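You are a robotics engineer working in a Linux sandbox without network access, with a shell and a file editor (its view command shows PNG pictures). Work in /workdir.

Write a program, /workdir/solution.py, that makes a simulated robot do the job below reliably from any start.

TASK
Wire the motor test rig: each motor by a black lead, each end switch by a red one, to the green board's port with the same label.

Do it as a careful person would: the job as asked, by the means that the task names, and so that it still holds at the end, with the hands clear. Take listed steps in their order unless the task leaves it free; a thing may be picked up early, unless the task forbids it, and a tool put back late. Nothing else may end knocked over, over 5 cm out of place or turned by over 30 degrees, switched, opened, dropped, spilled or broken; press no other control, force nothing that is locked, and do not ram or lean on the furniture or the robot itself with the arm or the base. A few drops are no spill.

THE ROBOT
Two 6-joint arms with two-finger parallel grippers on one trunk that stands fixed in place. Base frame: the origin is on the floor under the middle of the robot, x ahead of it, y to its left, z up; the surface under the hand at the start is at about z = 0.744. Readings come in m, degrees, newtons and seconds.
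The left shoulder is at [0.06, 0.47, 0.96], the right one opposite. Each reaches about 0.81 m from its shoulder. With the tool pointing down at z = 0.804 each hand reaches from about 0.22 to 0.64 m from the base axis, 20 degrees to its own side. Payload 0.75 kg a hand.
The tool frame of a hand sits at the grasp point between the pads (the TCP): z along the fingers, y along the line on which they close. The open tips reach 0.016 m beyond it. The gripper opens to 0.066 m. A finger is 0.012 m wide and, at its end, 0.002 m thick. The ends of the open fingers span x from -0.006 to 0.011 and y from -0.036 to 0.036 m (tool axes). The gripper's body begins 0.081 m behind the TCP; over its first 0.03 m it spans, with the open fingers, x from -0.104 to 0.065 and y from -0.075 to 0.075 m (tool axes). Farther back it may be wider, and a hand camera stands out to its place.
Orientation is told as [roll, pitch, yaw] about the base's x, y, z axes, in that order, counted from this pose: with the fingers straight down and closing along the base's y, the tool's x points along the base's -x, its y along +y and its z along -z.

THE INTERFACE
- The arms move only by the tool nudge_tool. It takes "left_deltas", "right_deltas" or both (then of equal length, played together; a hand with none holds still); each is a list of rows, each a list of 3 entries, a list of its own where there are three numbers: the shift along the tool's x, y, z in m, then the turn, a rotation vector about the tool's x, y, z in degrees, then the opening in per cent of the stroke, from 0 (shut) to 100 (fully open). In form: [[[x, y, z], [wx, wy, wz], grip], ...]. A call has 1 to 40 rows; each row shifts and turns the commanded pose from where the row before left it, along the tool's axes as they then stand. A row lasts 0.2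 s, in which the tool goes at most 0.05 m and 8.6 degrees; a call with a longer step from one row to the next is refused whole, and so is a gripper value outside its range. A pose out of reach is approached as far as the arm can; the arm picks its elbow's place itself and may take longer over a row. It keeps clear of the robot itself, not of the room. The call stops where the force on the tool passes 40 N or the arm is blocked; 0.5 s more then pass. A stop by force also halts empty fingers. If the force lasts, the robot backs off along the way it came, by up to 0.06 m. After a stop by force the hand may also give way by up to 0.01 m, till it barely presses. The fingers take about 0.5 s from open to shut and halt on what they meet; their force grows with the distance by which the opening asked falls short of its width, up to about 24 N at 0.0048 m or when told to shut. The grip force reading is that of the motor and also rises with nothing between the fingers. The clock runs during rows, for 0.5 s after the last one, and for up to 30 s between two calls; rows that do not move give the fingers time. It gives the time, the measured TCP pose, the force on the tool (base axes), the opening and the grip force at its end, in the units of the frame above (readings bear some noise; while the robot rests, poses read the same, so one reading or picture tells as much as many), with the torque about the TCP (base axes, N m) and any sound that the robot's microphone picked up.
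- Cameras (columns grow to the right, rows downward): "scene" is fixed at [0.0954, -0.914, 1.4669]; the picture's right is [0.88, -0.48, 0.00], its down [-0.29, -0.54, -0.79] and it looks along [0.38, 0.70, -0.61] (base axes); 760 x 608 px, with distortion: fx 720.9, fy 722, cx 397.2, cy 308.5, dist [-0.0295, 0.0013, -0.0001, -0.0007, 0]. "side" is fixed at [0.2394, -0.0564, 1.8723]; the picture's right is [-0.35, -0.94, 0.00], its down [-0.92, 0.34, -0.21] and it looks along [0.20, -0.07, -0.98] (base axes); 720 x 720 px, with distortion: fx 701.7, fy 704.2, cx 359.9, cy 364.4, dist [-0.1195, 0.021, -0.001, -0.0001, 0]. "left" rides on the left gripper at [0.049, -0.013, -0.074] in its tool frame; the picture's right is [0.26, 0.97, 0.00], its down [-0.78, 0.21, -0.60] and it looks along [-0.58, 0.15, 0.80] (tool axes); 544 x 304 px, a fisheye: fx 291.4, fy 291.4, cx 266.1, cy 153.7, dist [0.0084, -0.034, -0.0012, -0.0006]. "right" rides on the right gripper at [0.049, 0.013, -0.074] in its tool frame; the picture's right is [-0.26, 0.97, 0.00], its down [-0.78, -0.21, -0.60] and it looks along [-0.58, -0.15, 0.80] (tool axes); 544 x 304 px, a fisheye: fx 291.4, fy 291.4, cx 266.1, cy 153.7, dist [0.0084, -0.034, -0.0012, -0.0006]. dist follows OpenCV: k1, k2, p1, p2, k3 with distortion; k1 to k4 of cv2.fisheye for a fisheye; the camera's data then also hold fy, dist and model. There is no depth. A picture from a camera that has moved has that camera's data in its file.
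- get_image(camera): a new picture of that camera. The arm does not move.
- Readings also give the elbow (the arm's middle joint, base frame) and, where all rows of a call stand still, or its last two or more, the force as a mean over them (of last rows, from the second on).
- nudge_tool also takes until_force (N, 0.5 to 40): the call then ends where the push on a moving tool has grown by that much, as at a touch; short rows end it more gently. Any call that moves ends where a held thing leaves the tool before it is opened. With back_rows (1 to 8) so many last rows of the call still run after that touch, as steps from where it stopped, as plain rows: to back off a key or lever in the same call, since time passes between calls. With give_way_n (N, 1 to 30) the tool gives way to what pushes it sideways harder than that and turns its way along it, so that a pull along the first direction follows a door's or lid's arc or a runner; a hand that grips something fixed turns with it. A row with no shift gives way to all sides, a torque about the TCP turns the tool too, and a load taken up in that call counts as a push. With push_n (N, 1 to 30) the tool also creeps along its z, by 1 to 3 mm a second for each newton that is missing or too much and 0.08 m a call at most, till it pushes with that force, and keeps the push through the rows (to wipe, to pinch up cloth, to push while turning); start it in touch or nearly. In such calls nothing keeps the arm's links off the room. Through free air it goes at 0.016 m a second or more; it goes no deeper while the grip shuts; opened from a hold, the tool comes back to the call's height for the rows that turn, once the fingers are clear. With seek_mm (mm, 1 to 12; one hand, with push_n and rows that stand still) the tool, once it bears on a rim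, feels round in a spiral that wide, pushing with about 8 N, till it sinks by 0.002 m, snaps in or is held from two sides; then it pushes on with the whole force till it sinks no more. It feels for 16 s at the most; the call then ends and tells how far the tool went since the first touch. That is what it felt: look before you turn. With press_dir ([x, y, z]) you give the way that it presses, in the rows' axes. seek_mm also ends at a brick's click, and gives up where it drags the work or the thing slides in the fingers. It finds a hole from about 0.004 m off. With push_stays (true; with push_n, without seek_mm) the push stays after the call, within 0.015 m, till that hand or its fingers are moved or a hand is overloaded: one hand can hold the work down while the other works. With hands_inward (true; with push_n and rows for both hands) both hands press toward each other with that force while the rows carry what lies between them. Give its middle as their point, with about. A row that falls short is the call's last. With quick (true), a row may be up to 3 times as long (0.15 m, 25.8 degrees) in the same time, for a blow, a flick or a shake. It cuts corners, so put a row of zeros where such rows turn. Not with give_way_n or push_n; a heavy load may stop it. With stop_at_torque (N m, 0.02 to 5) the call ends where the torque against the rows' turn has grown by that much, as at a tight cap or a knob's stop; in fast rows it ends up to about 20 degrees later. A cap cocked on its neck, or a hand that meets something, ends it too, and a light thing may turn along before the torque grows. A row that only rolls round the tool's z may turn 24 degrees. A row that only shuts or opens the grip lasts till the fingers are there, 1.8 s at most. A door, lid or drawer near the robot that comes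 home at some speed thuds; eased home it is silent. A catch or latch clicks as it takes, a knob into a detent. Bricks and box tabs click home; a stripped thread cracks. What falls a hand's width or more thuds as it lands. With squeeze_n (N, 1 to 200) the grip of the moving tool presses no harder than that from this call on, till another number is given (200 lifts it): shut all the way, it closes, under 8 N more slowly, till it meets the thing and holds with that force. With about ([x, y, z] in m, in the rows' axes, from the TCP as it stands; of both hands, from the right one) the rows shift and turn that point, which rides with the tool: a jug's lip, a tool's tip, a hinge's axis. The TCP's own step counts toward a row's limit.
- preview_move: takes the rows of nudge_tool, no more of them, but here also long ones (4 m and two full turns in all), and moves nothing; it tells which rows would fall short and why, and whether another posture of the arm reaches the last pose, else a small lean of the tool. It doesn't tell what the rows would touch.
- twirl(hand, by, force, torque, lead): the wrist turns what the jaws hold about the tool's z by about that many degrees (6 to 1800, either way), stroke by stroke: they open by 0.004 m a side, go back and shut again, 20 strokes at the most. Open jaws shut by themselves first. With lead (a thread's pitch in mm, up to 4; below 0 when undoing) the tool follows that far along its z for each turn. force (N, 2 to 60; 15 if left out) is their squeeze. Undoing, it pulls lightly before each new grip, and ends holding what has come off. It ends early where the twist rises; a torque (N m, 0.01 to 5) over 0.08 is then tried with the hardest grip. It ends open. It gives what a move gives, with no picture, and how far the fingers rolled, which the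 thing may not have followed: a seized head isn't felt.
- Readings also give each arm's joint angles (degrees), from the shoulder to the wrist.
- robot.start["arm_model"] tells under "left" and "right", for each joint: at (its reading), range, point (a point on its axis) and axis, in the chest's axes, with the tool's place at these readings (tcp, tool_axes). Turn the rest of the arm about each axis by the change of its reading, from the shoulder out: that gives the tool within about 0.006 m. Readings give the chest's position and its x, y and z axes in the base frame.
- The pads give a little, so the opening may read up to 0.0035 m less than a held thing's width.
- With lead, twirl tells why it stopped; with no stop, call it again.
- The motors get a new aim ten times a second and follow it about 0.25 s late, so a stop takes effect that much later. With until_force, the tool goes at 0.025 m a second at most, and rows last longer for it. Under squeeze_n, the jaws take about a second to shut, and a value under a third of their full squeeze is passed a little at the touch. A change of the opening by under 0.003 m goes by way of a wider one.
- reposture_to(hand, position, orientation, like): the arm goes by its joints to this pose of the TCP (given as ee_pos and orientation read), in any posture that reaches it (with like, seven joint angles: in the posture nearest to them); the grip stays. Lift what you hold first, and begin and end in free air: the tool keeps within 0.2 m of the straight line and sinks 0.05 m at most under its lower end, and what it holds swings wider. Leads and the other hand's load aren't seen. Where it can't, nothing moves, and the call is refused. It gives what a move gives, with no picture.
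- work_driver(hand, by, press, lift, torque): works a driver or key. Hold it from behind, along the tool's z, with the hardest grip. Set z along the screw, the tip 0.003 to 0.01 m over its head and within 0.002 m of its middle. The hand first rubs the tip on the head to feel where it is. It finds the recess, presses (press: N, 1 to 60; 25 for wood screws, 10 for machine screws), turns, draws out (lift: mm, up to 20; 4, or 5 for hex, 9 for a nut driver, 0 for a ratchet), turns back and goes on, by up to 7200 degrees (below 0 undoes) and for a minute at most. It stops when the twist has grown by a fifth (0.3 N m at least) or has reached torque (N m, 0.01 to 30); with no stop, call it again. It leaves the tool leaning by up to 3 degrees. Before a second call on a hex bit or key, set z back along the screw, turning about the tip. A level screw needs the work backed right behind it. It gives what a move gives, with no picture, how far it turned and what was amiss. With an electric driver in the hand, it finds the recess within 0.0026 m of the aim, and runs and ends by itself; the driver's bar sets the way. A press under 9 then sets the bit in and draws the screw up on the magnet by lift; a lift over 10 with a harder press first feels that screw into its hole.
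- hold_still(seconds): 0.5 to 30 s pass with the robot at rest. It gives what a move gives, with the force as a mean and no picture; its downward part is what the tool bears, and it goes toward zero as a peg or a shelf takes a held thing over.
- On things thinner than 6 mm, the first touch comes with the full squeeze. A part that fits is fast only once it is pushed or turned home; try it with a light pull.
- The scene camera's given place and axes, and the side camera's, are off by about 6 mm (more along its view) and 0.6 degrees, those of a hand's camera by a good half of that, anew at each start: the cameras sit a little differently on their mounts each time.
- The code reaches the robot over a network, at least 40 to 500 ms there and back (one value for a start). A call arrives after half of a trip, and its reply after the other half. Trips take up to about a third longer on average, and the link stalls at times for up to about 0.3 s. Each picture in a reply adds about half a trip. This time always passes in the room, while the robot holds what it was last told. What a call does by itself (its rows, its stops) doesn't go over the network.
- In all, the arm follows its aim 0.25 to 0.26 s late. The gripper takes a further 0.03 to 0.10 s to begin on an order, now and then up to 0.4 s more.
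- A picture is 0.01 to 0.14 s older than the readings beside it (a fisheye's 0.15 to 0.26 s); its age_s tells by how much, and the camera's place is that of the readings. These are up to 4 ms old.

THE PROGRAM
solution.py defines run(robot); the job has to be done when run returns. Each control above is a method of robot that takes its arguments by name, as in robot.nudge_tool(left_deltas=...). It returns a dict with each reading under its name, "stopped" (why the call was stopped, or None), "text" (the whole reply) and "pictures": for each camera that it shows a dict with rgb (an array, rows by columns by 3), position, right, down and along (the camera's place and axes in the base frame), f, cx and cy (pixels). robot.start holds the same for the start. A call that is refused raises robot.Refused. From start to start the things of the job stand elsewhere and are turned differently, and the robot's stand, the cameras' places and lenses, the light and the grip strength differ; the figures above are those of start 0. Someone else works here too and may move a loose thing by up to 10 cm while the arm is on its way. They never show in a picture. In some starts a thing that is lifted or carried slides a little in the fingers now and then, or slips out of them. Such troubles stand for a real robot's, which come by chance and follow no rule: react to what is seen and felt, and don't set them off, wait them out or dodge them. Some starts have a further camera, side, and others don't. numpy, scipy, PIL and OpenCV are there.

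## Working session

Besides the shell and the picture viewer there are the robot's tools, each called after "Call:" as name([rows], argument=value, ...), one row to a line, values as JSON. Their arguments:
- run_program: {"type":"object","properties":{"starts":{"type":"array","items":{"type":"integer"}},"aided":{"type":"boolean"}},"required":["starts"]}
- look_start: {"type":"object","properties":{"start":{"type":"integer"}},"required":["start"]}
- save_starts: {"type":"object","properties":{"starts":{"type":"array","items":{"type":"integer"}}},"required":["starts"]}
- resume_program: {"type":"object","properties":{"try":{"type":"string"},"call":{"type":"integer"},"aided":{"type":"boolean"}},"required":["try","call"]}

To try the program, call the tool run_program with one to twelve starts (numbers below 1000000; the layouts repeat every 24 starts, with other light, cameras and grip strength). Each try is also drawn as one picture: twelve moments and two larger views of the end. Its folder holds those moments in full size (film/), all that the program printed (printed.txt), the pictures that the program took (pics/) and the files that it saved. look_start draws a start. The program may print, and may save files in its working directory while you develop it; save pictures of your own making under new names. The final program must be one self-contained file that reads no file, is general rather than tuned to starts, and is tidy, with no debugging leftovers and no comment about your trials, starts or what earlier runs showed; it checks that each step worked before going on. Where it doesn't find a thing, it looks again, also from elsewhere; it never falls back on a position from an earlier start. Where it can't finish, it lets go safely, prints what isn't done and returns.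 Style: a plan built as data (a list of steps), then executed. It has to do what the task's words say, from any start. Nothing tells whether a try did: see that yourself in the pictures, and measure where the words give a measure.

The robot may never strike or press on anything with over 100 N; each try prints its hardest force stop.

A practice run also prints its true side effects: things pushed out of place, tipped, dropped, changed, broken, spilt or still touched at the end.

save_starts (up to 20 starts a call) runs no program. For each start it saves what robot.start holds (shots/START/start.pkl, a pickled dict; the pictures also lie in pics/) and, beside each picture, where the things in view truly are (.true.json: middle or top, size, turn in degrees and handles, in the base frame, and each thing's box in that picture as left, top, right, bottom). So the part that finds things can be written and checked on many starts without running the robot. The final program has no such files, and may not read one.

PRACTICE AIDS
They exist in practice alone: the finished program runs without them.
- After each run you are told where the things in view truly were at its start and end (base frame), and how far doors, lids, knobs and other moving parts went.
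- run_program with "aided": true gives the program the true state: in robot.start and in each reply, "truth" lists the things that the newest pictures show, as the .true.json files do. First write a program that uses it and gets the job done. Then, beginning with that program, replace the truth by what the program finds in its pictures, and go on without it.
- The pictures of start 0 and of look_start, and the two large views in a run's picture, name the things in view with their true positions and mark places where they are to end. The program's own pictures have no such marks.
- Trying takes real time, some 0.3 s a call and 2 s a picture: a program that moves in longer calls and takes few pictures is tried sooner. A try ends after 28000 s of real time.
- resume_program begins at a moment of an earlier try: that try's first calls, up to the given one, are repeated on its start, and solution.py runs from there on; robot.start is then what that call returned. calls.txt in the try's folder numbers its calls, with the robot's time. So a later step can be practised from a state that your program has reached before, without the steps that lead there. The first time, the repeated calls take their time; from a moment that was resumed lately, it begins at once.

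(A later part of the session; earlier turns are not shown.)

```bash
cd /workdir; cat parts/p7_job.py
```

```text
# ---------------------------------------------------------------- the job
SWINGS = (13, 19, 25)  # degrees between the fingers and a plug that is held for plugging in
EDGE_X = 0.0794        # the plank's far edge, against which plugs are set upright
NAMES = "X Y Z E".split() + ["X STOP", "Y STOP"]
NO_LOAD = np.zeros((0, 3))


class Trouble(Exception):
    """Something didn't work as it should; the job looks again and has another go."""


class Hold:
    """A plug in a hand: how it was taken, and its pose in the tool's frame."""
    def __init__(self, arm, plug, grasp):
        self.arm, self.plug, self.grasp, self.taken = arm, plug, grasp, arm.pose
        self.pose = arm.pose.inv @ plug.pose

    @property
    def swing(self):
        return math.degrees(math.atan2(self.pose.R[0, 2], self.pose.R[2, 2]))

    @property
    def load(self):
        return self.pose(self.plug.shape.points)

    @property
    def tip(self):
        return self.pose([0, 0, NOSE])


class Job:
    def __init__(self, robot):
        self.robot, self.calibration = robot, Calibration(0, 0, 0)
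        self.arms = {side: Arm(robot, side, self.calibration) for side in SIDES}
        self.parked = dict.fromkeys(SIDES, False)
        self.wall, self.room, self.hold = 0.3, None, None
        self.links, self.partner, self.filled = [], {}, set()
        self.bystanders, self.shunned, self.spare_goes, self.pops = [], [], 20, 0

    @property
    def rig(self):
        return self.calibration.rig()

    @property
    def arches(self):
        return [link for link in self.links if self.filled.issuperset(link)]

    def towards(self, port):
        """Which way along the rig a port lies from its partner: 1 or -1."""
        return np.sign(PORTS[port, 1] - PORTS[self.partner[port], 1])

    # ---- moving about
    def travel(self, arm, goal, gap=None):
        for other in self.arms.values():
            if other is not arm and not self.parked[other.side]:
                self.park(other)
        self.parked[arm.side] = False
        self.move(arm, goal, gap)

    def move(self, arm, goal, gap=None):
        arm.anchor()
        load = self.hold.load if self.hold and self.hold.arm is arm else NO_LOAD
        if not arm.go(*self.room.way(arm, goal, load), gap=gap, rest=1):
            raise Trouble(arm.reply["stopped"])

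    def park(self, arm):
        self.move(arm, Pose(tool(), SHOULDERS[arm.side] * [0, 1.1, 0] + [0.28, 0, 1.05]), gap=STROKE)
        self.parked[arm.side] = True

    def station(self, side, x, y, z):
        """A pose at or behind this place of the rig's frame from which the hand's camera looks ahead and down."""
        poses = (self.rig @ Pose(tool(0, min(130 * back - 10, 0)), [x - back, y, z]) for back in np.arange(0, 0.2, 0.01))
        return next((pose for pose in poses if within_reach(side, pose)), None)

    def pictures(self, ys, x=0.0, z=0.24):
        """Pictures from above these places along the rig, each by the nearer arm."""
        views = []
        for side in sorted(SIDES, key=lambda side: self.parked[side]):
            sign, arm = np.sign(SHOULDERS[side][1]), self.arms[side]
            for y in sorted(ys, key=lambda y: sign * y):
                pose = self.station(side, x, y, z)
                if pose and sign * self.rig([0, y, 0])[1] >= 0:
                    self.travel(arm, pose, gap=STROKE)
                    views.append(arm.look())
        return views

    def look_closely(self, point):
        options = [(cost + 2 * self.parked[side], arm, pose) for side, arm in self.arms.items()
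                   for cost, pose in self.room.viewpoints(arm, point, 0.12)]
        if options:
            _, arm, pose = min(options, key=lambda option: option[0])
            self.travel(arm, pose, gap=STROKE)
            return arm.look()

    # ---- getting to know the place
    def find_rig(self):
        pictures = self.robot.start["pictures"]
        for arm in self.arms.values():
            arm.find_mount(pictures[arm.side])
        x, y, yaw, score = locate_rig([View(picture) for picture in pictures.values()])
        self.calibration.x[:3] = x, y, yaw
        self.room = Room(self.rig, self.wall)
        for arm in self.arms.values():
            self.park(arm)

    def calibrate(self, side):
        arm, sign, seen = self.arms[side], np.sign(SHOULDERS[side][1]), 0
        for yaw, lean, x, z in ((0, 0, -0.04, 0.24), (70, -15, 0, 0.18), (-70, -15, 0, 0.18), (0, 0, -0.06, 0.2), (-40, 0, -0.04, 0.26), (40, 0, -0.04, 0.16)):
            poses = (self.rig @ Pose(tool(sign * yaw, lean), [x, sign * y, z]) for y in np.arange(0.1, 0.5, 0.01))
            self.travel(arm, next(pose for pose in poses if sign * pose.p[1] > 0.05 and within_reach(side, pose)), gap=STROKE)
            seen += arm.look().rig is not None
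            if seen == 3:
                return
        raise Trouble("the %s hand's camera doesn't make out the rig" % side)

    def read_labels(self):
        views = []
        for ys in ((-0.18, 0.18), (-0.27, -0.06, 0.06, 0.27)):
            views += self.pictures(ys, x=-0.06)
            self.links = match_labels(views, self.rig)
            if self.links:
                self.partner = {a: b for link in self.links for a, b in (link, link[::-1])}
                return
        raise Trouble("the labels aren't made out")

    def survey(self, tether):
        """Looks over the table, from more places where plugs are missing; gives the plug that hangs on the tether."""
        views = []
        for count, x, z in ((8, 0.0, 0.24), (7, 0.06, 0.2), (5, -0.08, 0.24)):
            views += self.pictures((np.arange(count) - (count - 1) / 2) * 0.135, x, z)
            self.wall = find_wall(views[:8], self.rig)
            survey = Survey(views, self.rig, self.wall, self.filled)
            plug = None if tether is None else survey.pair(WIDE[tether], tether, self.bystanders)
            for wide in {False, True} - {None if tether is None else WIDE[tether]}:
                survey.pair(wide)
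            self.room = Room(self.rig, self.wall, self.filled, self.arches, survey.plugs, survey.lead_points(0.083, 0.105))
            whole = len(survey.plugs) + len(self.filled) >= len(PORTS)
            if (whole or count < 8) and (plug or tether is None):
                break
        return survey, plug

    def sort_out(self, survey):
        """Finds which lead lies on which."""
        survey.bury_under_plugs()
        for point, a, b in survey.crossings():
            view = self.look_closely(point) or survey.best_views(point)[0]
            lower = np.nan_to_num(break_in(view, a.lead, point) - break_in(view, b.lead, point))
            survey.bury(a if lower > 0 else b, min(abs(lower) / 0.25, 1))

    # ---- choosing
    def seat(self, side, port, shape, held):
        """How a plug that is held like this is best put into the port; None where the arm can't do it."""
        yaws = (-90 * self.towards(port), 90 * self.towards(port)) if shape.on_edge else (0,)
        for tilt, yaw in itertools.product((0, -3, 3, -6, 6), yaws):
            seat = self.rig @ Pose(tool(yaw, tilt), PORTS[port])
            if all(within_reach(side, seat.shifted(h * UP) @ held.inv) for h in (0.003, 0.03)) and self.room.fits(seat @ held.inv):
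                return seat
        return None

    def swing_for(self, side, port, shape):
        """The swing to aim for so that this arm reaches the port, or None."""
        held = lambda swing: Pose(about(1, swing), PINCH + about(1, swing) @ [0, 0, 0.013])
        return next((swing for swing in SWINGS if all(self.seat(side, port, shape, held(swing + off)) for off in (-9, 7))), None)

    def pluggers(self, port, shape):
        """The arms that reach the port with such a plug."""
        return [side for side in SIDES if self.swing_for(side, port, shape)]

    def unwinding_yaw(self, plug, port):
        """The yaw from which the hand brings the plug to the port without winding the lead round the fingers."""
        tether, heading = self.partner[port], bearing(plug.pose.R[:, 2])
        chord = bearing(plug.middle - (self.rig(PORTS[tether]) if tether in self.filled else plug.lead[-1]))
        return chord + wrapped(heading - chord) - 180 * self.towards(port)

    def way_to_take(self, plug, port):
        """The cost, side and grasp for getting this plug on its way to the port."""
        cost, side, grasp = self.room.best_grasp(self.pluggers(port, plug.shape), plug, STRAIGHT_GRASPS, self.unwinding_yaw(plug, port))
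        straight = (cost + 3 * self.failures(plug), side, grasp)
        if straight[0] < 5:
            return straight
        cost, side, grasp = self.room.best_grasp(SIDES, plug, MOVING_GRASPS)
        return min(straight, (cost + 6, side, grasp), key=lambda option: option[0])

    def takes_straight(self, sides, spot, heading, shape, port):
        """Whether one of these arms could take a plug that lay like this straight to the port."""
        R = lying(math.radians(heading))
        ghost = Plug(Pose(R, spot + 0.01 * R[:, 2]), shape)
        ghost.lead = [spot - 0.3 * R[:, 2]]
        poses = ((side, self.room.grasp_pose(side, ghost, grasp)) for side in sides for grasp in PLAIN_GRASPS)
        return any(pose and abs(yaw_of(side, pose) - self.unwinding_yaw(ghost, port)) < 180 for side, pose in poses)

    def awkwardness(self, port):
        """The share of the spots within a half-wired lead's reach from which its plug can't be taken straight to this port."""
        shape, tether, towards = SHAPES[WIDE[port], False], PORTS[self.partner[port]], self.towards(port)
        sides, radius = self.pluggers(port, shape), Survey.LENGTH[WIDE[port]] - 0.06
        spots = [self.rig([x, tether[1] + towards * math.sqrt(radius ** 2 - (x - tether[0]) ** 2), THICK / 2]) for x in (0.12, 0.16)]
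        return np.mean([not self.takes_straight(sides, spot, heading * towards, shape, port) for spot in spots for heading in (90, 70, 50)])

    def failures(self, plug):
        return sum(np.linalg.norm(plug.middle - spot) < 0.015 for spot in self.shunned)

    def detour(self, leads, links):
        """How far, along the rig, these leads lie from these pairs of ports when they are shared out best."""
        ys = [self.rig.inv(lead.lead)[:, 1].mean() for lead in leads]
        ys += [np.nan] * (len(links) - len(ys))
        return min(np.nansum([abs(y - 1.6 * PORTS[list(link), 1].mean()) for y, link in zip(order, links)]) for order in itertools.permutations(ys, len(links)))

    def choose(self, survey):
        """The loose plug to begin the next lead with, and the port for it: of a lead that lies on top."""
        options, unwired = [], [link for link in self.links if not self.filled.intersection(link)]
        awkward = {port: self.awkwardness(self.partner[port]) for link in unwired for port in link}
        for plug, link in itertools.product(survey.plugs, unwired):
            if plug.wide != WIDE[link[0]]:
                continue
            leads, links = [lead for lead in survey.leads() if lead.wide == plug.wide], [other for other in unwired if WIDE[other[0]] == plug.wide]
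            detour = self.detour([plug], [link]) - self.detour(leads, links)
            detour += self.detour([lead for lead in leads if lead not in (plug, plug.mate)], [other for other in links if other != link])
            roofed = sum(1 if PORTS[port, 2] > 0.05 else 3 for other in unwired for port in other if plug.wide and spans(link, PORTS[port, 1], -0.015))
            for port in link:
                at, end = self.rig(PORTS[port] * [1, 1, 0]), plug.lead[-1]
                dragged = np.linalg.norm((end - at)[:2]) - Survey.LENGTH[plug.wide] + 0.045
                cost = 20 * plug.buried + 10 * (plug.mate is None) + roofed + detour / 0.04 + 3 * self.failures(plug) + 25 * awkward[port] ** 2
                cost += max(dragged, -dragged - 0.06, 0) / 0.04 + np.linalg.norm(plug.middle - at) / 0.1
                cost += 40 * (unit(plug.middle - end)[1] * self.towards(port) < -0.3)
                options.append((cost, plug, port, unit((at - end) * [1, 1, 0]) * max(dragged, 0)))
        best = (np.inf, None, None)
        for cost, plug, port, drag in sorted(options, key=lambda option: option[0]):
            if cost > best[0]:
                break
            cost += self.way_to_take(plug, port)[0]
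            if plug.mate and cost < best[0]:
                lay, plug.mate.pose = plug.mate.pose, plug.mate.pose.shifted(drag)
                cost += 0.7 * min(self.way_to_take(plug.mate, self.partner[port])[0], 20)
                plug.mate.pose = lay
            best = min(best, (cost, plug, port), key=lambda option: option[0])
        if best[1] is None:
            raise Trouble("no lead can be taken")
        return best[1:]

    # ---- handling a plug
    def look_at_lying(self, arm, plug, within):
        fit = plug_at_rest(arm.look(), plug.shape, plug.pose, within)
        if fit.score > 0.5:
            plug.pose, plug.shape = fit.pose, fit.model
        return fit.score > 0.5

    def pick(self, plug, port):
        """Takes the plug after two closer looks."""
        for _ in range(3):
            _, side, first = self.way_to_take(plug, port)
            if first is None:
                raise Trouble("the plug can't be reached")
            arm = self.arms[side]
            self.travel(arm, first.pose(plug).shifted(0.06 * UP), gap=0.045)
            if not self.look_at_lying(arm, plug, 0.009) and not self.failures(plug):
                raise Trouble("the plug isn't where it was seen")
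            alike = [other for other in (STRAIGHT_GRASPS if first.straight else MOVING_GRASPS) if np.linalg.norm(rotvec(other.R.T @ first.R)) < 0.35]
            grasp = self.room.best_grasp([side], plug, alike, yaw_of(side, arm.pose))[2]
            if grasp:
                break
        else:
            raise Trouble("there is no room to take the plug")
        goal = self.room.grasp_pose(side, plug, grasp)
        arm.settle(goal.shifted(0.02 * UP), tries=1)
        self.look_at_lying(arm, plug, 0.003)
        arm.grip = 100 * grasp.gap(plug) / STROKE
        if not arm.settle(self.room.grasp_pose(side, plug, grasp) or goal):
            raise Trouble(arm.reply["stopped"])
        arm.go(gap=0, rest=4)
        self.hold = Hold(arm, plug, grasp)
        if not arm.shift(0.02 * UP, 0.025 * UP, step=0.015, rest=1) or arm.opening < 0.007:
            raise Trouble("the fingers hold no plug")

    def look_at_held(self, slide, swing, doubt=0.0):
        """Finds how the held plug sits in the fingers; with doubt, it must fit that much better than as it was thought to sit."""
        hold, arm, plug = self.hold, self.hold.arm, self.hold.plug
        plug.shape = min((SHAPES[plug.wide, on_edge] for on_edge in (False, True)), key=lambda shape: abs(arm.opening + 0.001 - shape.width))
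        if abs(arm.opening + 0.001 - plug.shape.width) > 0.0014:
            raise Trouble("the fingers don't hold the plug by its sides")
        view, guess = arm.look(), Pose(about(1, hold.swing), hold.pose.p * [1, 0, 1])
        fit = plug_in_hand(view, plug.shape, guess, slide, swing)
        if fit.score < 0.5:
            fit = max(fit, plug_in_hand(view, plug.shape, guess, 0.008, 24), key=lambda other: other.score - 0.06 * (other is not fit))
        if fit.score < 0.35:
            raise Trouble("the held plug isn't made out")
        if fit.score > doubt + edge_scores(view, plug.shape, view.tool @ hold.pose, np.zeros((1, 3)))[0] or not doubt:
            hold.pose = view.tool.inv @ fit.pose
        x, _, z = hold.pose.inv(PINCH)
        if not (-0.022 < z < -0.007 and abs(x) < plug.shape.thick / 2 + 0.002):
            raise Trouble("the plug sits badly in the fingers")

    def pivot_pose(self, port):
        """Where the held plug's nose is best set down beside the plank's far edge: the hand's lean and the y."""
        arm, plug, tether, options = self.hold.arm, self.hold.plug, self.partner[port], []
        plugs, leads = self.rig.inv(self.room.loose_points(plug)[0]), self.rig.inv(self.room.by_edge)
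        leads = leads[np.linalg.norm(self.room.by_edge[:, None] - finely(plug.lead[:20], 0.004), axis=2).min(1) > 0.006]
        here = self.rig.inv(arm.pose.p)[1]
        for lean, y in itertools.product((20, 16, 12), np.arange(-0.31, 0.311, 0.01)):
            R = self.rig.R @ tool(0, lean)
            first, last = Pose(R, self.rig([EDGE_X + 0.007, y, 0.006]) - R @ self.hold.tip), Pose(R, self.rig([EDGE_X - 0.003, y, 0.019]) - R @ PINCH)
            if within_reach(arm.side, first) and within_reach(arm.side, last) and self.room.fits(last):
                cost = (20 - lean) / 8 + abs(y - here) / 0.15 + abs(y - PORTS[port, 1]) / 0.1
                cost += 20 * np.any((np.abs(plugs[:, 1] - y) < 0.025) & (np.abs(plugs[:, 0] - 0.088) < 0.022))
                cost += min(np.sum((np.abs(leads[:, 1] - y) < 0.02) * np.where(leads[:, 0] < 0.096, 1, 0.3)) / 4, 4)
                cost += sum(abs(y - PORTS[other, 1]) < 0.035 for other in self.filled)
                if tether in self.filled:
                    slack = Survey.LENGTH[plug.wide] - np.linalg.norm(PORTS[tether, :2] - [0.11, y])
                    cost += max(0.09 - slack, 0) / 0.005 + max(0.14 - self.towards(port) * (y - PORTS[tether, 1]), 0) / 0.02
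                options.append((cost, lean, y))
        if not options:
            raise Trouble("there is no place to set the plug upright")
        return min(options)[1:]

    def set_upright(self, port):
        """Swings the plug between the eased fingers, its nose against the plank's edge."""
        hold, arm = self.hold, self.hold.arm
        (lean, y), wanted = self.pivot_pose(port), self.swing_for(arm.side, port, hold.plug.shape) or SWINGS[0]
        R, ahead, edge_x = self.rig.R @ tool(0, lean), self.rig.R[:, 0], EDGE_X + hold.plug.shape.nose_size[0] / 2
        spot = np.array([edge_x + 0.004, y, 0.0035 + hold.plug.shape.nose_size[0] / 2])
        pinch = lambda: self.rig.inv(arm.pose(PINCH))[0]
        self.travel(arm, Pose(R, self.rig(spot) + 0.025 * UP - R @ hold.tip))
        self.look_at_held(0.002, 4)
        arm.settle(Pose(R, self.rig(spot) - R @ hold.tip), tries=2)
        arm.go(rest=8, push_n=2, press_dir=(-UP @ arm.aim.R).tolist())
        arm.shift(-ahead * np.clip(self.rig.inv(arm.pose(hold.tip))[0] - edge_x + 0.004, 0.004, 0.014), step=0.003, rest=1)
        arm.go(squeeze_n=5, rest=2)
        end, radius = edge_x - 0.002 + (wanted - lean) * 0.000385, 0.0235
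        xs = np.linspace(pinch(), min(end + 0.004, pinch()), 6)
        rise = np.sqrt(radius ** 2 - np.minimum(xs - edge_x, 0.021) ** 2) + np.minimum((xs[0] - xs) / 2, 0.003)
        arm.shift(*(ahead * np.diff(xs)[:, None] + UP * np.diff(rise)[:, None]), step=0.002, rest=1)
        for _ in range(3):
            if pinch() > end + 0.0008:
                arm.shift(ahead * (end - pinch()), step=0.002, rest=1)
        swing = wanted + (pinch() - end) / 0.000385
        arm.go(squeeze_n=200, rest=3)
        arm.shift(0.008 * ahead + 0.004 * UP, 0.015 * (UP + ahead), 0.02 * UP, step=0.02, rest=1)
        hold.pose = hold.pose.turned(about(1, swing - hold.swing), PINCH - [0, 0, 0.005]).shifted([0, 0, -0.001])
        self.look_at_held(0.0048, 12)

    def plug_in(self, port, seat):
        """Comes down on the near side of the wiring, sweeps leads off the port and pushes the plug till it snaps."""
        hold, arm, ahead = self.hold, self.hold.arm, self.rig.R[:, 0]
        upright = self.rig.inv @ seat
        over = lambda height, x=0.0: (self.rig @ upright).shifted((NOSE + height) * UP + x * ahead) @ hold.pose.inv
        roofed = PORTS[port, 0] < 0 and any(spans(link, PORTS[port, 1], 0.06) for link in self.arches)
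        self.travel(arm, over(0.05, -0.045) if roofed else over(0.025, -0.02))
        for attempt, (height, sweep) in enumerate(((0.005, (-0.02, 0)), (0.003, (-0.02, -0.005, 0.012)), (0.003, (0.015, 0, -0.012)), (0.006, (0,)))):
            if attempt:
                arm.settle(over(0.025, -0.025), tries=1)
            self.look_at_held(0.0012, 4, doubt=0 if attempt else 0.12)
            for x in sweep:
                arm.settle(over(height, x), tries=1)
            arm.look()
            arm.settle(over(0.003), within=0.001, tries=3, point=hold.tip)
            snaps = arm.heard.count("snap")
            arm.go(rest=5, push_n=14, seek_mm=4, press_dir=(-UP @ arm.aim.R).tolist())
            if arm.heard.count("snap") > snaps:
                break
            arm.shift(0.03 * UP, step=0.01, rest=1)
            arm.anchor()
        else:
            raise Trouble("the plug doesn't snap into the port")
        self.filled.add(port)
        self.room = Room(self.rig, self.wall, self.filled, self.arches)
        self.let_go(hold.plug.shape.width + 0.01, -arm.pose.R[:, 2])
        arm.shift(0.015 * UP + (-0.025 if PORTS[port, 0] < 0 else 0.025) * ahead, step=0.02)

    def let_go(self, gap, away):
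        arm, self.hold = self.hold.arm, None
        arm.go(gap=gap, rest=3, squeeze_n=200)
        arm.shift(0.02 * away, 0.03 * away, step=0.015, rest=1)

    def set_down(self, port):
        """Lays the held plug on a free spot from which it can be taken straight to the port."""
        hold, arm, plug, tether = self.hold, self.hold.arm, self.hold.plug, self.partner[port]
        heading = bearing(plug.pose.R[:, 2]) + hold.grasp.twist
        loose, was, sides = self.room.loose_points(plug), self.rig.inv(plug.middle), self.pluggers(port, plug.shape)
        spots = [(np.hypot(x - was[0], y - was[1]) / 0.08 + abs(spin) / 25 + max((was[:2] - (x, y)) @ plug.pose.R[:2, 2], 0) / 0.04, x, y, spin)
                 for x in np.arange(0.125, self.wall - 0.095, 0.02) for y in was[1] + np.arange(-0.3, 0.31, 0.025) for spin in range(-80, 81, 20)]
        best = (np.inf, None)
        for cost, x, y, spin in sorted(spots):
            if cost > best[0]:
                break
            spot, R = self.rig([x, y, plug.shape.thick / 2]), about(2, spin) @ hold.taken.R
            for points, price, near in zip(loose, (8, 3), (0.04, 0.028)):
                cost += price * (np.linalg.norm(points - spot, axis=1).min(initial=1) < near)
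            cost += 3 * any(np.linalg.norm(spot - other) < 0.03 for other in self.shunned)
            if tether in self.filled:
                cost += max(np.linalg.norm(PORTS[tether, :2] - [x, y]) - Survey.LENGTH[plug.wide] + 0.04, 0) / 0.004
            goal = Pose(R, spot - R @ PINCH)
            goal = goal.shifted((TABLE_Z + 0.0015 - goal(np.vstack([hold.load, finger_points(0.03)]))[:, 2].min()) * UP)
            if cost > best[0] or abs(y) > 0.5 or not within_reach(arm.side, goal) or not self.room.fits(goal):
                continue
            missed = sum(not self.takes_straight(sides, spot, heading + spin + off, plug.shape, port) for off in (-17, 0, 17))
            cost += missed * (4 + 8 * abs(y - PORTS[port, 1]) + abs(wrapped(heading + spin - 90 * self.towards(port))) / 60)
            best = min(best, (cost, goal), key=lambda option: option[0])
        goal = best[1] or hold.taken.shifted(0.01 * UP)
        try:
            self.travel(arm, goal.shifted(0.02 * UP))
            arm.settle(goal, tries=2)
        finally:
            self.let_go(0.036, UP)

    def carry_home(self, port):
        """Sets the held plug upright and plugs it in."""
        hold = self.hold
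        self.look_at_held(0.0036, 8)
        for _ in range(3):
            self.set_upright(port)
            seat = hold.swing < 33 and self.seat(hold.arm.side, port, hold.plug.shape, hold.pose)
            if seat:
                return self.plug_in(port, seat)
        raise Trouble("the plug doesn't swing upright")

    def advance(self):
        """One go at the wiring: a plug is plugged in, or laid where it can be taken better."""
        tether = next((port for port in sorted(self.filled) if self.partner[port] not in self.filled), None)
        survey, plug = self.survey(tether)
        if tether is None:
            self.sort_out(survey)
            plug, port = self.choose(survey)
        elif plug is None:
            raise Trouble("the lead's other plug isn't found")
        else:
            port = self.partner[tether]
        self.bystanders = [other.middle for other in survey.plugs if other not in (plug, plug.mate)]
        try:
            self.pick(plug, port)
            if self.hold.grasp.straight:
                self.carry_home(port)
        except Trouble:
            self.shunned.append(plug.middle)
            raise
        finally:
            if self.hold and self.hold.arm.opening > 0.002:
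                self.set_down(port)
            elif self.hold:
                self.let_go(0.036, UP)

    def wire_lead(self, number):
        """Goes on till so many leads are plugged in at both ends."""
        while len(self.filled) < 2 * number or self.half_wired():
            before = len(self.filled)
            try:
                self.advance()
            except Trouble as trouble:
                print("Another go is needed:", trouble)
            if any("pop" in arm.heard for arm in self.arms.values()):
                self.check_ports()
            self.spare_goes -= len(self.filled) <= before
            if self.spare_goes < 0:
                raise Trouble("too many goes have failed")

    def half_wired(self):
        return any(self.partner[port] not in self.filled for port in self.filled)

    def check_ports(self):
        """Looks which ports have a plug in them."""
        for arm in self.arms.values():
            arm.heard = ""
        signs = {port: [] for port in self.filled}
        for ys in ((-0.25, -0.13, -0.04, 0.04, 0.13, 0.25), (-0.29, -0.2, -0.09, 0, 0.09, 0.2, 0.29)):
            for view in self.pictures(ys, x=-0.04, z=0.19):
                for port, seen in signs.items():
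                    lightness = slot_lightness(view, self.rig, port)
                    seen += [] if lightness is None else [lightness]
            if all(signs.values()):
                break
        self.filled = {port for port, seen in signs.items() if not seen or np.mean(seen) > 0.55}

    def clear_hands(self):
        for arm in self.arms.values():
            self.park(arm)


PLAN = ([("find_rig",), ("calibrate", "left"), ("calibrate", "right"), ("read_labels",)]
        + [("wire_lead", number) for number in range(1, 7)] + [("check_ports",), ("clear_hands",)])
```

```bash
cd /workdir; cat parts/p1_base.py parts/p2_models.py
```

```text
import functools
import itertools
import math

import cv2
import numpy as np
from scipy.spatial.transform import Rotation

UP = np.array([0.0, 0.0, 1.0])
TABLE_Z = 0.74

def unit(v):
    v = np.asarray(v, float)
    return v / (np.sqrt((v * v).sum(-1, keepdims=True)) + 1e-12)

def cross(a, b):
    a, b = np.asarray(a, float), np.asarray(b, float)
    return a[..., [1, 2, 0]] * b[..., [2, 0, 1]] - a[..., [2, 0, 1]] * b[..., [1, 2, 0]]

def turn(vector):
    return Rotation.from_rotvec(vector).as_matrix()

def about(axis, degrees):
    c, s = math.cos(math.radians(degrees)), math.sin(math.radians(degrees))
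    R, i, j = np.eye(3), (axis + 1) % 3, (axis + 2) % 3
    R[i, i], R[i, j], R[j, i], R[j, j] = c, -s, s, c
    return R

def rotvec(R):
    return Rotation.from_matrix(R).as_rotvec()

def wrapped(degrees):
    return (degrees + 180) % 360 - 180

def bearing(v):
    return math.degrees(math.atan2(v[1], v[0]))

def angle(a, b):
    return float(np.degrees(np.arccos(np.clip(unit(a) @ unit(b), -1, 1))))

class Pose:
    """A rigid frame: rotation R and origin p."""
    def __init__(self, R=np.eye(3), p=(0, 0, 0)):
        self.R, self.p = np.array(R, float), np.array(p, float)
    def __matmul__(self, other):
        return Pose(self.R @ other.R, self(other.p))
    def __call__(self, points):
        return np.asarray(points) @ self.R.T + self.p
    @property
    def inv(self):
        return Pose(self.R.T, -self.p @ self.R)
    def shifted(self, shift):
        return Pose(self.R, self.p + shift)
    def turned(self, R, centre):
        return Pose(R @ self.R, R @ (self.p - centre) + centre)

DOWN = np.diag([-1.0, 1.0, -1.0])
def tool(yaw=0.0, lean=0.0):
    """Tool axes; lean > 0 lowers the hand camera's side."""
    return about(2, yaw) @ about(1, -lean) @ DOWN

# ---------------------------------------------------------------- pictures
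class View:
    def __init__(self, picture):
        self.rgb = picture["rgb"]
        self.img = cv2.GaussianBlur(self.rgb.astype(np.float32), (0, 0), 0.7)
        u, _, v = np.linalg.svd(np.column_stack([picture["right"], picture["down"], picture["along"]]))
        self.pose = Pose(u @ v, picture["position"])
        self.f = np.array([picture["f"], picture.get("fy", picture["f"])])
        self.c = np.array([picture["cx"], picture["cy"]])
        self.k = np.r_[picture.get("dist", []), np.zeros(5)]
        self.fisheye = picture.get("model") == "fisheye"
        self.size = np.array(self.rgb.shape[1::-1])
        self.rim = np.pad(np.zeros(self.size[::-1] - 6, np.float32), 3, constant_values=1)
        if self.fisheye:
            rows, columns = np.indices(self.rim.shape)
            self.rim[np.hypot(columns - self.c[0], rows - self.c[1]) > 1.02 * self.f[0]] = 1
        self.blocked = self.rim

    def project(self, points):
        q, k = (np.asarray(points) - self.pose.p) @ self.pose.R, self.k
        r = np.hypot(q[..., 0], q[..., 1]) + 1e-12
        t = np.arctan2(r, q[..., 2])
        if self.fisheye:
            s = np.minimum(t, 1.15) ** 2
            xy = q[..., :2] * (t * (1 + s * (k[0] + s * (k[1] + s * (k[2] + s * k[3])))) / r)[..., None]
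        else:
            xy = q[..., :2] * (np.tan(np.minimum(t, 1.0)) / r)[..., None]
            a, b = xy[..., 0], xy[..., 1]
            s = a * a + b * b
            xy = xy * (1 + s * (k[0] + s * (k[1] + s * k[4])))[..., None] + np.stack(
                [2 * k[2] * a * b + k[3] * (s + 2 * a * a), k[2] * (s + 2 * b * b) + 2 * k[3] * a * b], -1)
        return xy * self.f + self.c

    def rays(self, uv):
        xy, k = (np.asarray(uv, float) - self.c) / self.f, self.k
        seen = np.linalg.norm(xy, axis=-1) + 1e-12
        t = seen
        for _ in range(10):
            s = t * t
            t = seen / (1 + s * (k[0] + s * (k[1] + (s * (k[2] + s * k[3]) if self.fisheye else 0))))
        t = t if self.fisheye else np.arctan(t)
        return np.concatenate([xy * (np.sin(t) / seen)[..., None], np.cos(t)[..., None]], -1) @ self.pose.R.T

    def on_plane(self, uv, z):
        d = self.rays(uv)
        return self.pose.p + d * ((z - self.pose.p[2]) / np.minimum(d[..., 2], -1e-3))[..., None]

    def sample(self, uv, image=None):
        image = self.img if image is None else image
        m = np.asarray(uv, np.float32)
        out = cv2.remap(image, m.reshape(m.shape[0], -1, 2), None, cv2.INTER_LINEAR, borderMode=cv2.BORDER_REPLICATE)
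        return out.reshape(m.shape[:-1] + image.shape[2:])

    def shows(self, uv):
        return self.sample(uv, self.blocked) < 0.01


def across(view, points, tangents, outward):
    """The pixels of edge points and their outward normals in the picture."""
    u = view.project(points)
    t = view.project(points + 1e-4 * tangents) - u
    n = unit(np.stack([-t[:, 1], t[:, 0]], 1))
    return u, n * np.where(np.sum(n * (view.project(points + 1e-4 * outward) - u), 1) < 0, -1, 1)[:, None]


def find_edges(view, points, tangents, outward, colours, reach):
    """Seeks each model edge across its direction; gives pixel, normal, offset, shown and found."""
    u, n = across(view, points, tangents, outward)
    s = np.arange(-reach - 1.5, reach + 1.51, 0.5)
    profile = view.sample(u[:, None] + s[None, :, None] * n[:, None])
    step, s = profile[:, :-2] - profile[:, 2:], s[1:-1]
    g = np.where(colours.any(1)[:, None], np.einsum("nsc,nc->ns", step, colours), np.linalg.norm(step, axis=2))
    peak = (g[:, 1:-1] >= g[:, :-2]) & (g[:, 1:-1] > g[:, 2:]) & (g[:, 1:-1] > 4)
    score = np.where(peak, np.maximum(g[:, 1:-1], 0) ** 0.4 * np.exp(-0.5 * (s[1:-1] / reach) ** 2), 0)
    i, j = np.arange(len(u)), score.argmax(1) + 1
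    a, b, c = g[i, j - 1], g[i, j], g[i, j + 1]
    offset = s[j] + 0.25 * (a - c) / np.minimum(a - 2 * b + c, -1e-6)
    shown = view.shows(u)
    found = shown & peak.any(1)
    return u, n, np.where(found, offset, 0), shown, found


def spread(metres, degrees, axes=np.eye(3)):
    """The covariance of a pose: shifts along and turns about the given axes."""
    both = np.kron(np.eye(2), axes)
    return both @ np.diag(np.r_[np.ones(3) * metres, np.ones(3) * np.radians(degrees)] ** 2) @ both.T


class Fit:
    """A model's pose fitted to the edges in some pictures, with a prior about the first guess."""
    def __init__(self, views, model, pose, covariance, reaches, centre=None, moved=np.zeros(6)):
        centre, prior = pose.p if centre is None else centre, np.linalg.inv(covariance)
        pose, centre = pose.turned(turn(moved[3:]), centre).shifted(moved[:3]), centre + moved[:3]
        for reach in reaches:
            u, J, offset, shown, found = map(np.concatenate, zip(*[self.measure(view, model, pose, centre, reach) for view in views]))
            step = np.zeros(6)
            for scale in reach * np.array([1, 0.7, 0.5, 0.4, 0.4]):
                w = found / (1 + ((offset - J @ step) / scale) ** 2) ** 2 / max(reach / 2, 1) ** 2
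                H = J.T @ (J * w[:, None]) + prior
                step = np.linalg.solve(H, J.T @ (w * offset) - prior @ moved)
            pose = pose.turned(turn(step[3:]), centre).shifted(step[:3])
            centre, moved = centre + step[:3], moved + step
        self.model, self.pose, self.moved, self.u, self.shown = model, pose, moved, u, shown
        self.good = found & (np.abs(offset - J @ step) < 0.8)
        self.count = int(self.good.sum())
        self.share = self.count / max(shown.sum(), 1)
        self.covariance = np.linalg.inv(H)
        self.strain = float(moved @ prior @ moved)
        self.score = float(np.mean([edge_scores(view, model, pose, np.zeros((1, 3))) for view in views]))

    @staticmethod
    def measure(view, model, pose, centre, reach):
        E = model(pose.inv(view.pose.p))
        P = pose(E[:, :3])
        u, n, offset, shown, found = find_edges(view, P, E[:, 3:6] @ pose.R.T, E[:, 6:9] @ pose.R.T, E[:, 9:12], reach)
        G = np.stack([np.sum((view.project(P + 1e-5 * e) - u) * n, 1) / 1e-5 for e in np.eye(3)], 1)
        return u, np.hstack([G, cross(P - centre, G)]), offset, shown, found


def edge_scores(view, model, pose, shifts):
    """How well the model's edges show in the picture, for each shift of its pose (0 to 1)."""
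    E = model(pose.inv(view.pose.p))
    P = pose(E[:, :3])
    _, n = across(view, P, E[:, 3:6] @ pose.R.T, E[:, 6:9] @ pose.R.T)
    u = view.project(P + shifts[:, None])
    step = view.sample(u - 1.2 * n) - view.sample(u + 1.2 * n)
    g = np.where(E[:, 9:12].any(1), np.einsum("snc,nc->sn", step, E[:, 9:12]), np.linalg.norm(step, axis=2))
    return np.where(view.shows(u), np.maximum(g, 0) / (np.abs(g) + 18), 0.3).mean(1)


def edge(a, b, outward, colour, count, inset=0.05):
    a, b = np.asarray(a, float), np.asarray(b, float)
    E, s = np.empty((count, 12)), inset + (1 - 2 * inset) * (np.arange(count) + 0.5) / count
    E[:, :3], E[:, 3:6], E[:, 6:9], E[:, 9:] = a + s[:, None] * (b - a), unit(b - a), outward, colour
    return E

# ---------------------------------------------------------------- the rig
COLOURS = dict(wood=(190, 150, 90), board=(35, 90, 45), white=(215, 210, 195), red=(180, 50, 40), green=(60, 145, 65),
               blue=(55, 90, 155), yellow=(200, 150, 40), table=(115, 125, 130), dark=(40, 40, 40), grey=(120, 120, 115))
PLANK_Z, BOARD_Z = 0.009, 0.0168
BOARD_PORTS = [(-0.030, y, 0.0276) for y in (0.06, 0.02, -0.02, -0.06)] + [(0.0411, y, 0.0276) for y in (0.05, -0.05)]
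PART_PORTS = [(-0.0191, y, 0.0618) for y in (0.285, 0.215, -0.215, -0.285)] + [(-0.025, y, 0.0258) for y in (0.142, -0.142)]
PORTS = np.array(BOARD_PORTS + PART_PORTS)
WIDE = np.array([1, 1, 1, 1, 0, 0] * 2, bool)
LABELS = np.array([(-0.053, y, BOARD_Z, 0.018, 0.030) for _, y, _ in BOARD_PORTS[:4]]
                  + [(0.0192, y, BOARD_Z, 0.018, 0.056) for _, y, _ in BOARD_PORTS[4:]]
                  + [(-0.057, y, PLANK_Z, 0.018, 0.04 if abs(y) > 0.2 else 0.06) for _, y, _ in PART_PORTS])
LABEL_COLOURS = "red green blue yellow red green red blue green yellow green red".split()
# Boxes standing on the table: middle x, middle y, top z, size x, size y.
SOLIDS = np.array([(0, 0, PLANK_Z, 0.159, 0.659), (0, 0, BOARD_Z, 0.135, 0.19)]
                  + [(*p, 0.019, 0.022 if wide else 0.019) for p, wide in zip(PORTS, WIDE)]
                  + [(-0.007, y, 0.025, 0.015, 0.015) for _, y, _ in BOARD_PORTS[:4]]
                  + [box for _, y, _ in PART_PORTS[:4] for box in ((-0.009, y, 0.051, 0.044, 0.043), (0.014, y, 0.056, 0.004, 0.05), (0.027, y, 0.038, 0.024, 0.015))]
                  + [(0.009, y, 0.019, 0.02, 0.022) for _, y, _ in PART_PORTS[4:]])

def outline(x, y, z, a, b, inside, outside, counts):
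    colour = unit(np.subtract(COLOURS[inside], COLOURS[outside]))
    corners = [np.array([x + i * a / 2, y + j * b / 2, z]) for i, j in ((1, 1), (-1, 1), (-1, -1), (1, -1))]
    return np.vstack([edge(corners[i], corners[(i + 1) % 4], out, colour, counts[i % 2])
                      for i, out in enumerate(((0, 1, 0), (-1, 0, 0), (0, -1, 0), (1, 0, 0)))])

def rig_edges():
    parts = [outline(0, 0, PLANK_Z, 0.1588, 0.6586, "wood", "table", (16, 70)), outline(0, 0, BOARD_Z, 0.135, 0.1898, "board", "wood", (16, 24))]
    for i, (port, wide) in enumerate(zip(PORTS, WIDE)):
        parts.append(outline(*port, 0.019, 0.022 if wide else 0.019, "white", "grey", (5, 6)))
        parts.append(outline(*port, 0.0065, 0.0137 if wide else 0.0096, "dark", "white", (2, 4)))
        parts.append(outline(*LABELS[i], LABEL_COLOURS[i], "board" if i < 6 else "wood", (4, 8)))
    parts += [outline(-0.013, y, 0.011, 0.055, 0.038, "red", "wood", (10, 5)) for _, y, _ in PART_PORTS[4:]]
    return np.vstack(parts)

RIG_EDGES = rig_edges()

def unhidden(points, eye, solids=SOLIDS):
    half = np.column_stack([solids[:, 3:] / 2 - 5e-4, solids[:, 2] - 5e-4])
    middle = np.column_stack([solids[:, :2], np.zeros(len(solids))])
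    d = (eye - points)[:, None] + 1e-12
    a, b = (middle - half - points[:, None]) / d, (middle + half - points[:, None]) / d
    return ~(np.maximum(a, b).min(-1) > np.maximum(np.minimum(a, b).max(-1), 0)).any(1)

def rig_heights():
    heights = np.zeros((200, 700))
    for x, y, z, a, b in SOLIDS[np.argsort(SOLIDS[:, 2])] * 1000:
        heights[round(x - a / 2) + 100:round(x + a / 2) + 100, round(y - b / 2) + 350:round(y + b / 2) + 350] = z / 1000
    return heights

HEIGHTS = rig_heights()

def floor_height(points):
    """The height of the rig, or 0 for the table, under points in the rig's frame."""
    return HEIGHTS[np.clip(points[..., 0] * 1000 + 100, 0, 199).astype(int), np.clip(points[..., 1] * 1000 + 350, 0, 699).astype(int)]

def rig_model(eye):
    return RIG_EDGES[unhidden(RIG_EDGES[:, :3], eye)]

# ---------------------------------------------------------------- plugs
THICK, BODY, NOSE = 0.011, 0.0197, 0.0073
LEAD_RADIUS, ROUND = 0.0018, 0.001
WARM, DARKER = unit([1.0, 0.6, 0.25]), -unit([0.2, 1.0, 1.0])

class PlugShape:
    """A plug as it lies, flat or on its edge: origin at the shoulder, x up, y across, z along the nose.

    Wide plugs belong to the black leads. Called with an eye's place, it gives the edges seen from there."""
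    def __init__(self, wide, on_edge):
        self.wide, self.on_edge = wide, on_edge
        sizes = np.array([(THICK, 0.017), (0.005, 0.012)] if wide else [(THICK, 0.013), (0.005, 0.0082)])
        (self.thick, self.width), self.nose_size = sizes[:, ::-1] if on_edge else sizes
        signs = np.array([(a, b, c) for a in (-1, 1) for b in (-1, 1) for c in (-1, 1)])
        self.half, self.middle = np.array([self.thick, self.width, BODY]) / 2, np.array([0, 0, -BODY / 2])
        self.body = signs * (self.half - ROUND) + self.middle
        self.nose = np.vstack([np.column_stack([signs[::2, :2] * (self.nose_size / 2 - inset), np.full(4, z)])
                               for inset, z in ((0, 0), (0, NOSE - 0.0015), (0.001, NOSE))])
        self.points = np.vstack([self.body, self.nose])
        self.top = np.array([(self.thick / 2, y, z) for y in np.linspace(-0.4, 0.4, 4) * self.width for z in np.linspace(-0.018, -0.002, 5)])

    def __call__(self, eye):
        distance = np.linalg.norm(eye)
        step = 0.08 if distance > 0.2 else 0.025
        return self.edges(*unit(np.round(eye / distance / step)) * math.exp(round(math.log(distance) / (4 * step)) * 4 * step))

    @functools.cache
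    def edges(self, *eye):
        eye = np.array(eye)
        ahead = unit(-eye)
        side = unit(cross(ahead, [0.3, 0.5, 0.8]))
        basis = np.column_stack([side, cross(ahead, side)]) * np.linalg.norm(eye)
        flat = lambda P: (P - eye) @ basis / ((P - eye) @ ahead)[..., None]
        body, nose = [V[cv2.convexHull((1000 * flat(V)).astype(np.float32), returnPoints=False)[:, 0]] for V in (self.body, self.nose)]

        def beyond(part, E):
            rim = flat(part)
            normal = unit((np.roll(rim, -1, 0) - rim)[:, ::-1] * [1, -1])
            normal *= np.sign(np.sum(normal * (rim - rim.mean(0)), 1))[:, None]
            return E[np.sum((flat(E[:, :3])[:, None] - rim) * normal, 2).max(1) > 0.0004 + ROUND]

        out = []
        for own, other in ((body, nose), (nose, body)):
            lengths = np.linalg.norm(flat(own) - flat(np.roll(own, -1, 0)), axis=1)
            for a, b, length in zip(own, np.roll(own, -1, 0), lengths):
                if length > 0.0013:
                    outward = unit(cross(b - a, a - eye))
                    outward *= np.sign(outward @ (a - own.mean(0)))
                    colour, rim = WARM * (max(a[2], b[2]) > -BODY / 2), outward * ROUND * (own is body)
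                    E = edge(a + rim, b + rim, outward, colour, int(length / 0.0012), 0.0)
                    out.append(beyond(other, E) if own is nose or eye[2] > 0 else E)
        facing = np.sign(eye - self.middle) * (np.abs(eye - self.middle) - self.half > 0.14 * np.linalg.norm(eye))
        for i, j, k in ((0, 1, 2), (0, 2, 1), (1, 2, 0)):
            if facing[i] and facing[j]:
                along = np.eye(3)[k] * self.half[k]
                corner = self.middle + (self.half - 0.3 * ROUND) * facing * (1 - np.eye(3)[k])
                out.append(edge(corner - along, corner + along, np.eye(3)[i], np.zeros(3), int(self.half[k] / 0.0007), 0.08))
        root, near = np.array([0, 0, -BODY]), unit(eye * [1, 1, 0])
        for s in (1, -1):
            side = s * cross(near, UP)
            E = edge(root + side * LEAD_RADIUS, root + side * LEAD_RADIUS - 0.005 * UP, side, DARKER, 5)
            out.append(E if eye[2] < -BODY else beyond(body, E))
        if eye[2] < -BODY:
            out.append(edge(*(root + LEAD_RADIUS * (0.95 * near + s * 0.5 * side) for s in (1, -1)), near, DARKER, 8))
        return np.vstack(out)

SHAPES = {(wide, on_edge): PlugShape(wide, on_edge) for wide in (True, False) for on_edge in (False, True)}


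def lying(heading):
    """Axes of a plug that lies flat with its nose along the heading (radians)."""
    nose = np.array([np.cos(heading), np.sin(heading), 0])
    return np.column_stack([UP, cross(nose, UP), nose])


def seek_plug(view, shape, guesses, shifts, covariance, reaches):
    """The best fit of a plug, begun from the most promising of these poses, each at its best shift."""
    found = []
    for pose in guesses:
        scores = edge_scores(view, shape, pose, shifts)
        found.append((scores.max(), pose.shifted(shifts[scores.argmax()])))
    fits = [Fit([view], shape, pose, covariance, reaches, pose([0, 0, -0.01])) for _, pose in sorted(found, key=lambda f: -f[0])[:3]]
    return max(fits, key=lambda fit: fit.score)


def plug_in_hand(view, shape, guess, slide, swing):
    """Seeks the held plug round a guess in the tool's frame, slid and swung by up to so much."""
    view.blocked = view.rim
    steps = np.arange(-slide, slide + 1e-4, 0.0006)
    shifts = np.array([(x, 0, z) for x in steps for z in steps]) @ view.tool.R.T
    guesses = [view.tool @ guess.turned(about(1, a), PINCH) for a in np.arange(-swing, swing + 1, 4)]
    return seek_plug(view, shape, guesses, shifts, spread([0.001, 0.0004, 0.001], [1.5, 4, 1.5], view.tool.R), (3, 2, 2))


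def plug_at_rest(view, shape, guess, within):
    """Seeks a lying plug round a guess: as it was thought to lie, else rolled over or tilted."""
    shifts, middle = plane_grid(-within, within, -within, within, 0, 0.0009).reshape(-1, 3), guess([0, 0, -0.01])
    other, fits = SHAPES[shape.wide, not shape.on_edge], []
    for model, doubt in ((shape, 0), (other, 0.03)):
        guesses = [guess.turned(about(2, a), middle).shifted((model.thick - shape.thick) / 2 * UP) for a in np.arange(-1, 1.1, 0.5) * within * 1300]
        fits.append((seek_plug(view, model, guesses, shifts, spread([0.0015, 0.002, 0.002], [6, 5, 5], guess.R), (6, 4, 3, 2, 2)), doubt))
        if fits[0][0].score > 0.8:
            break
    if max(fit.score for fit, _ in fits) < 0.65:
        guesses = [guess.turned(guess.R @ about(1, a) @ about(2, b) @ guess.R.T, middle).shifted(0.00015 * max(abs(a), abs(b)) * UP)
                   for a in (-35, -18, 0, 18, 35) for b in (-25, 0, 25)]
        fits += [(seek_plug(view, model, guesses, shifts, spread(0.003, 10), (8, 6, 4, 3, 2, 2)), 0.04) for model in (shape, other)]
    return max(fits, key=lambda entry: entry[0].score - entry[1])[0]
```

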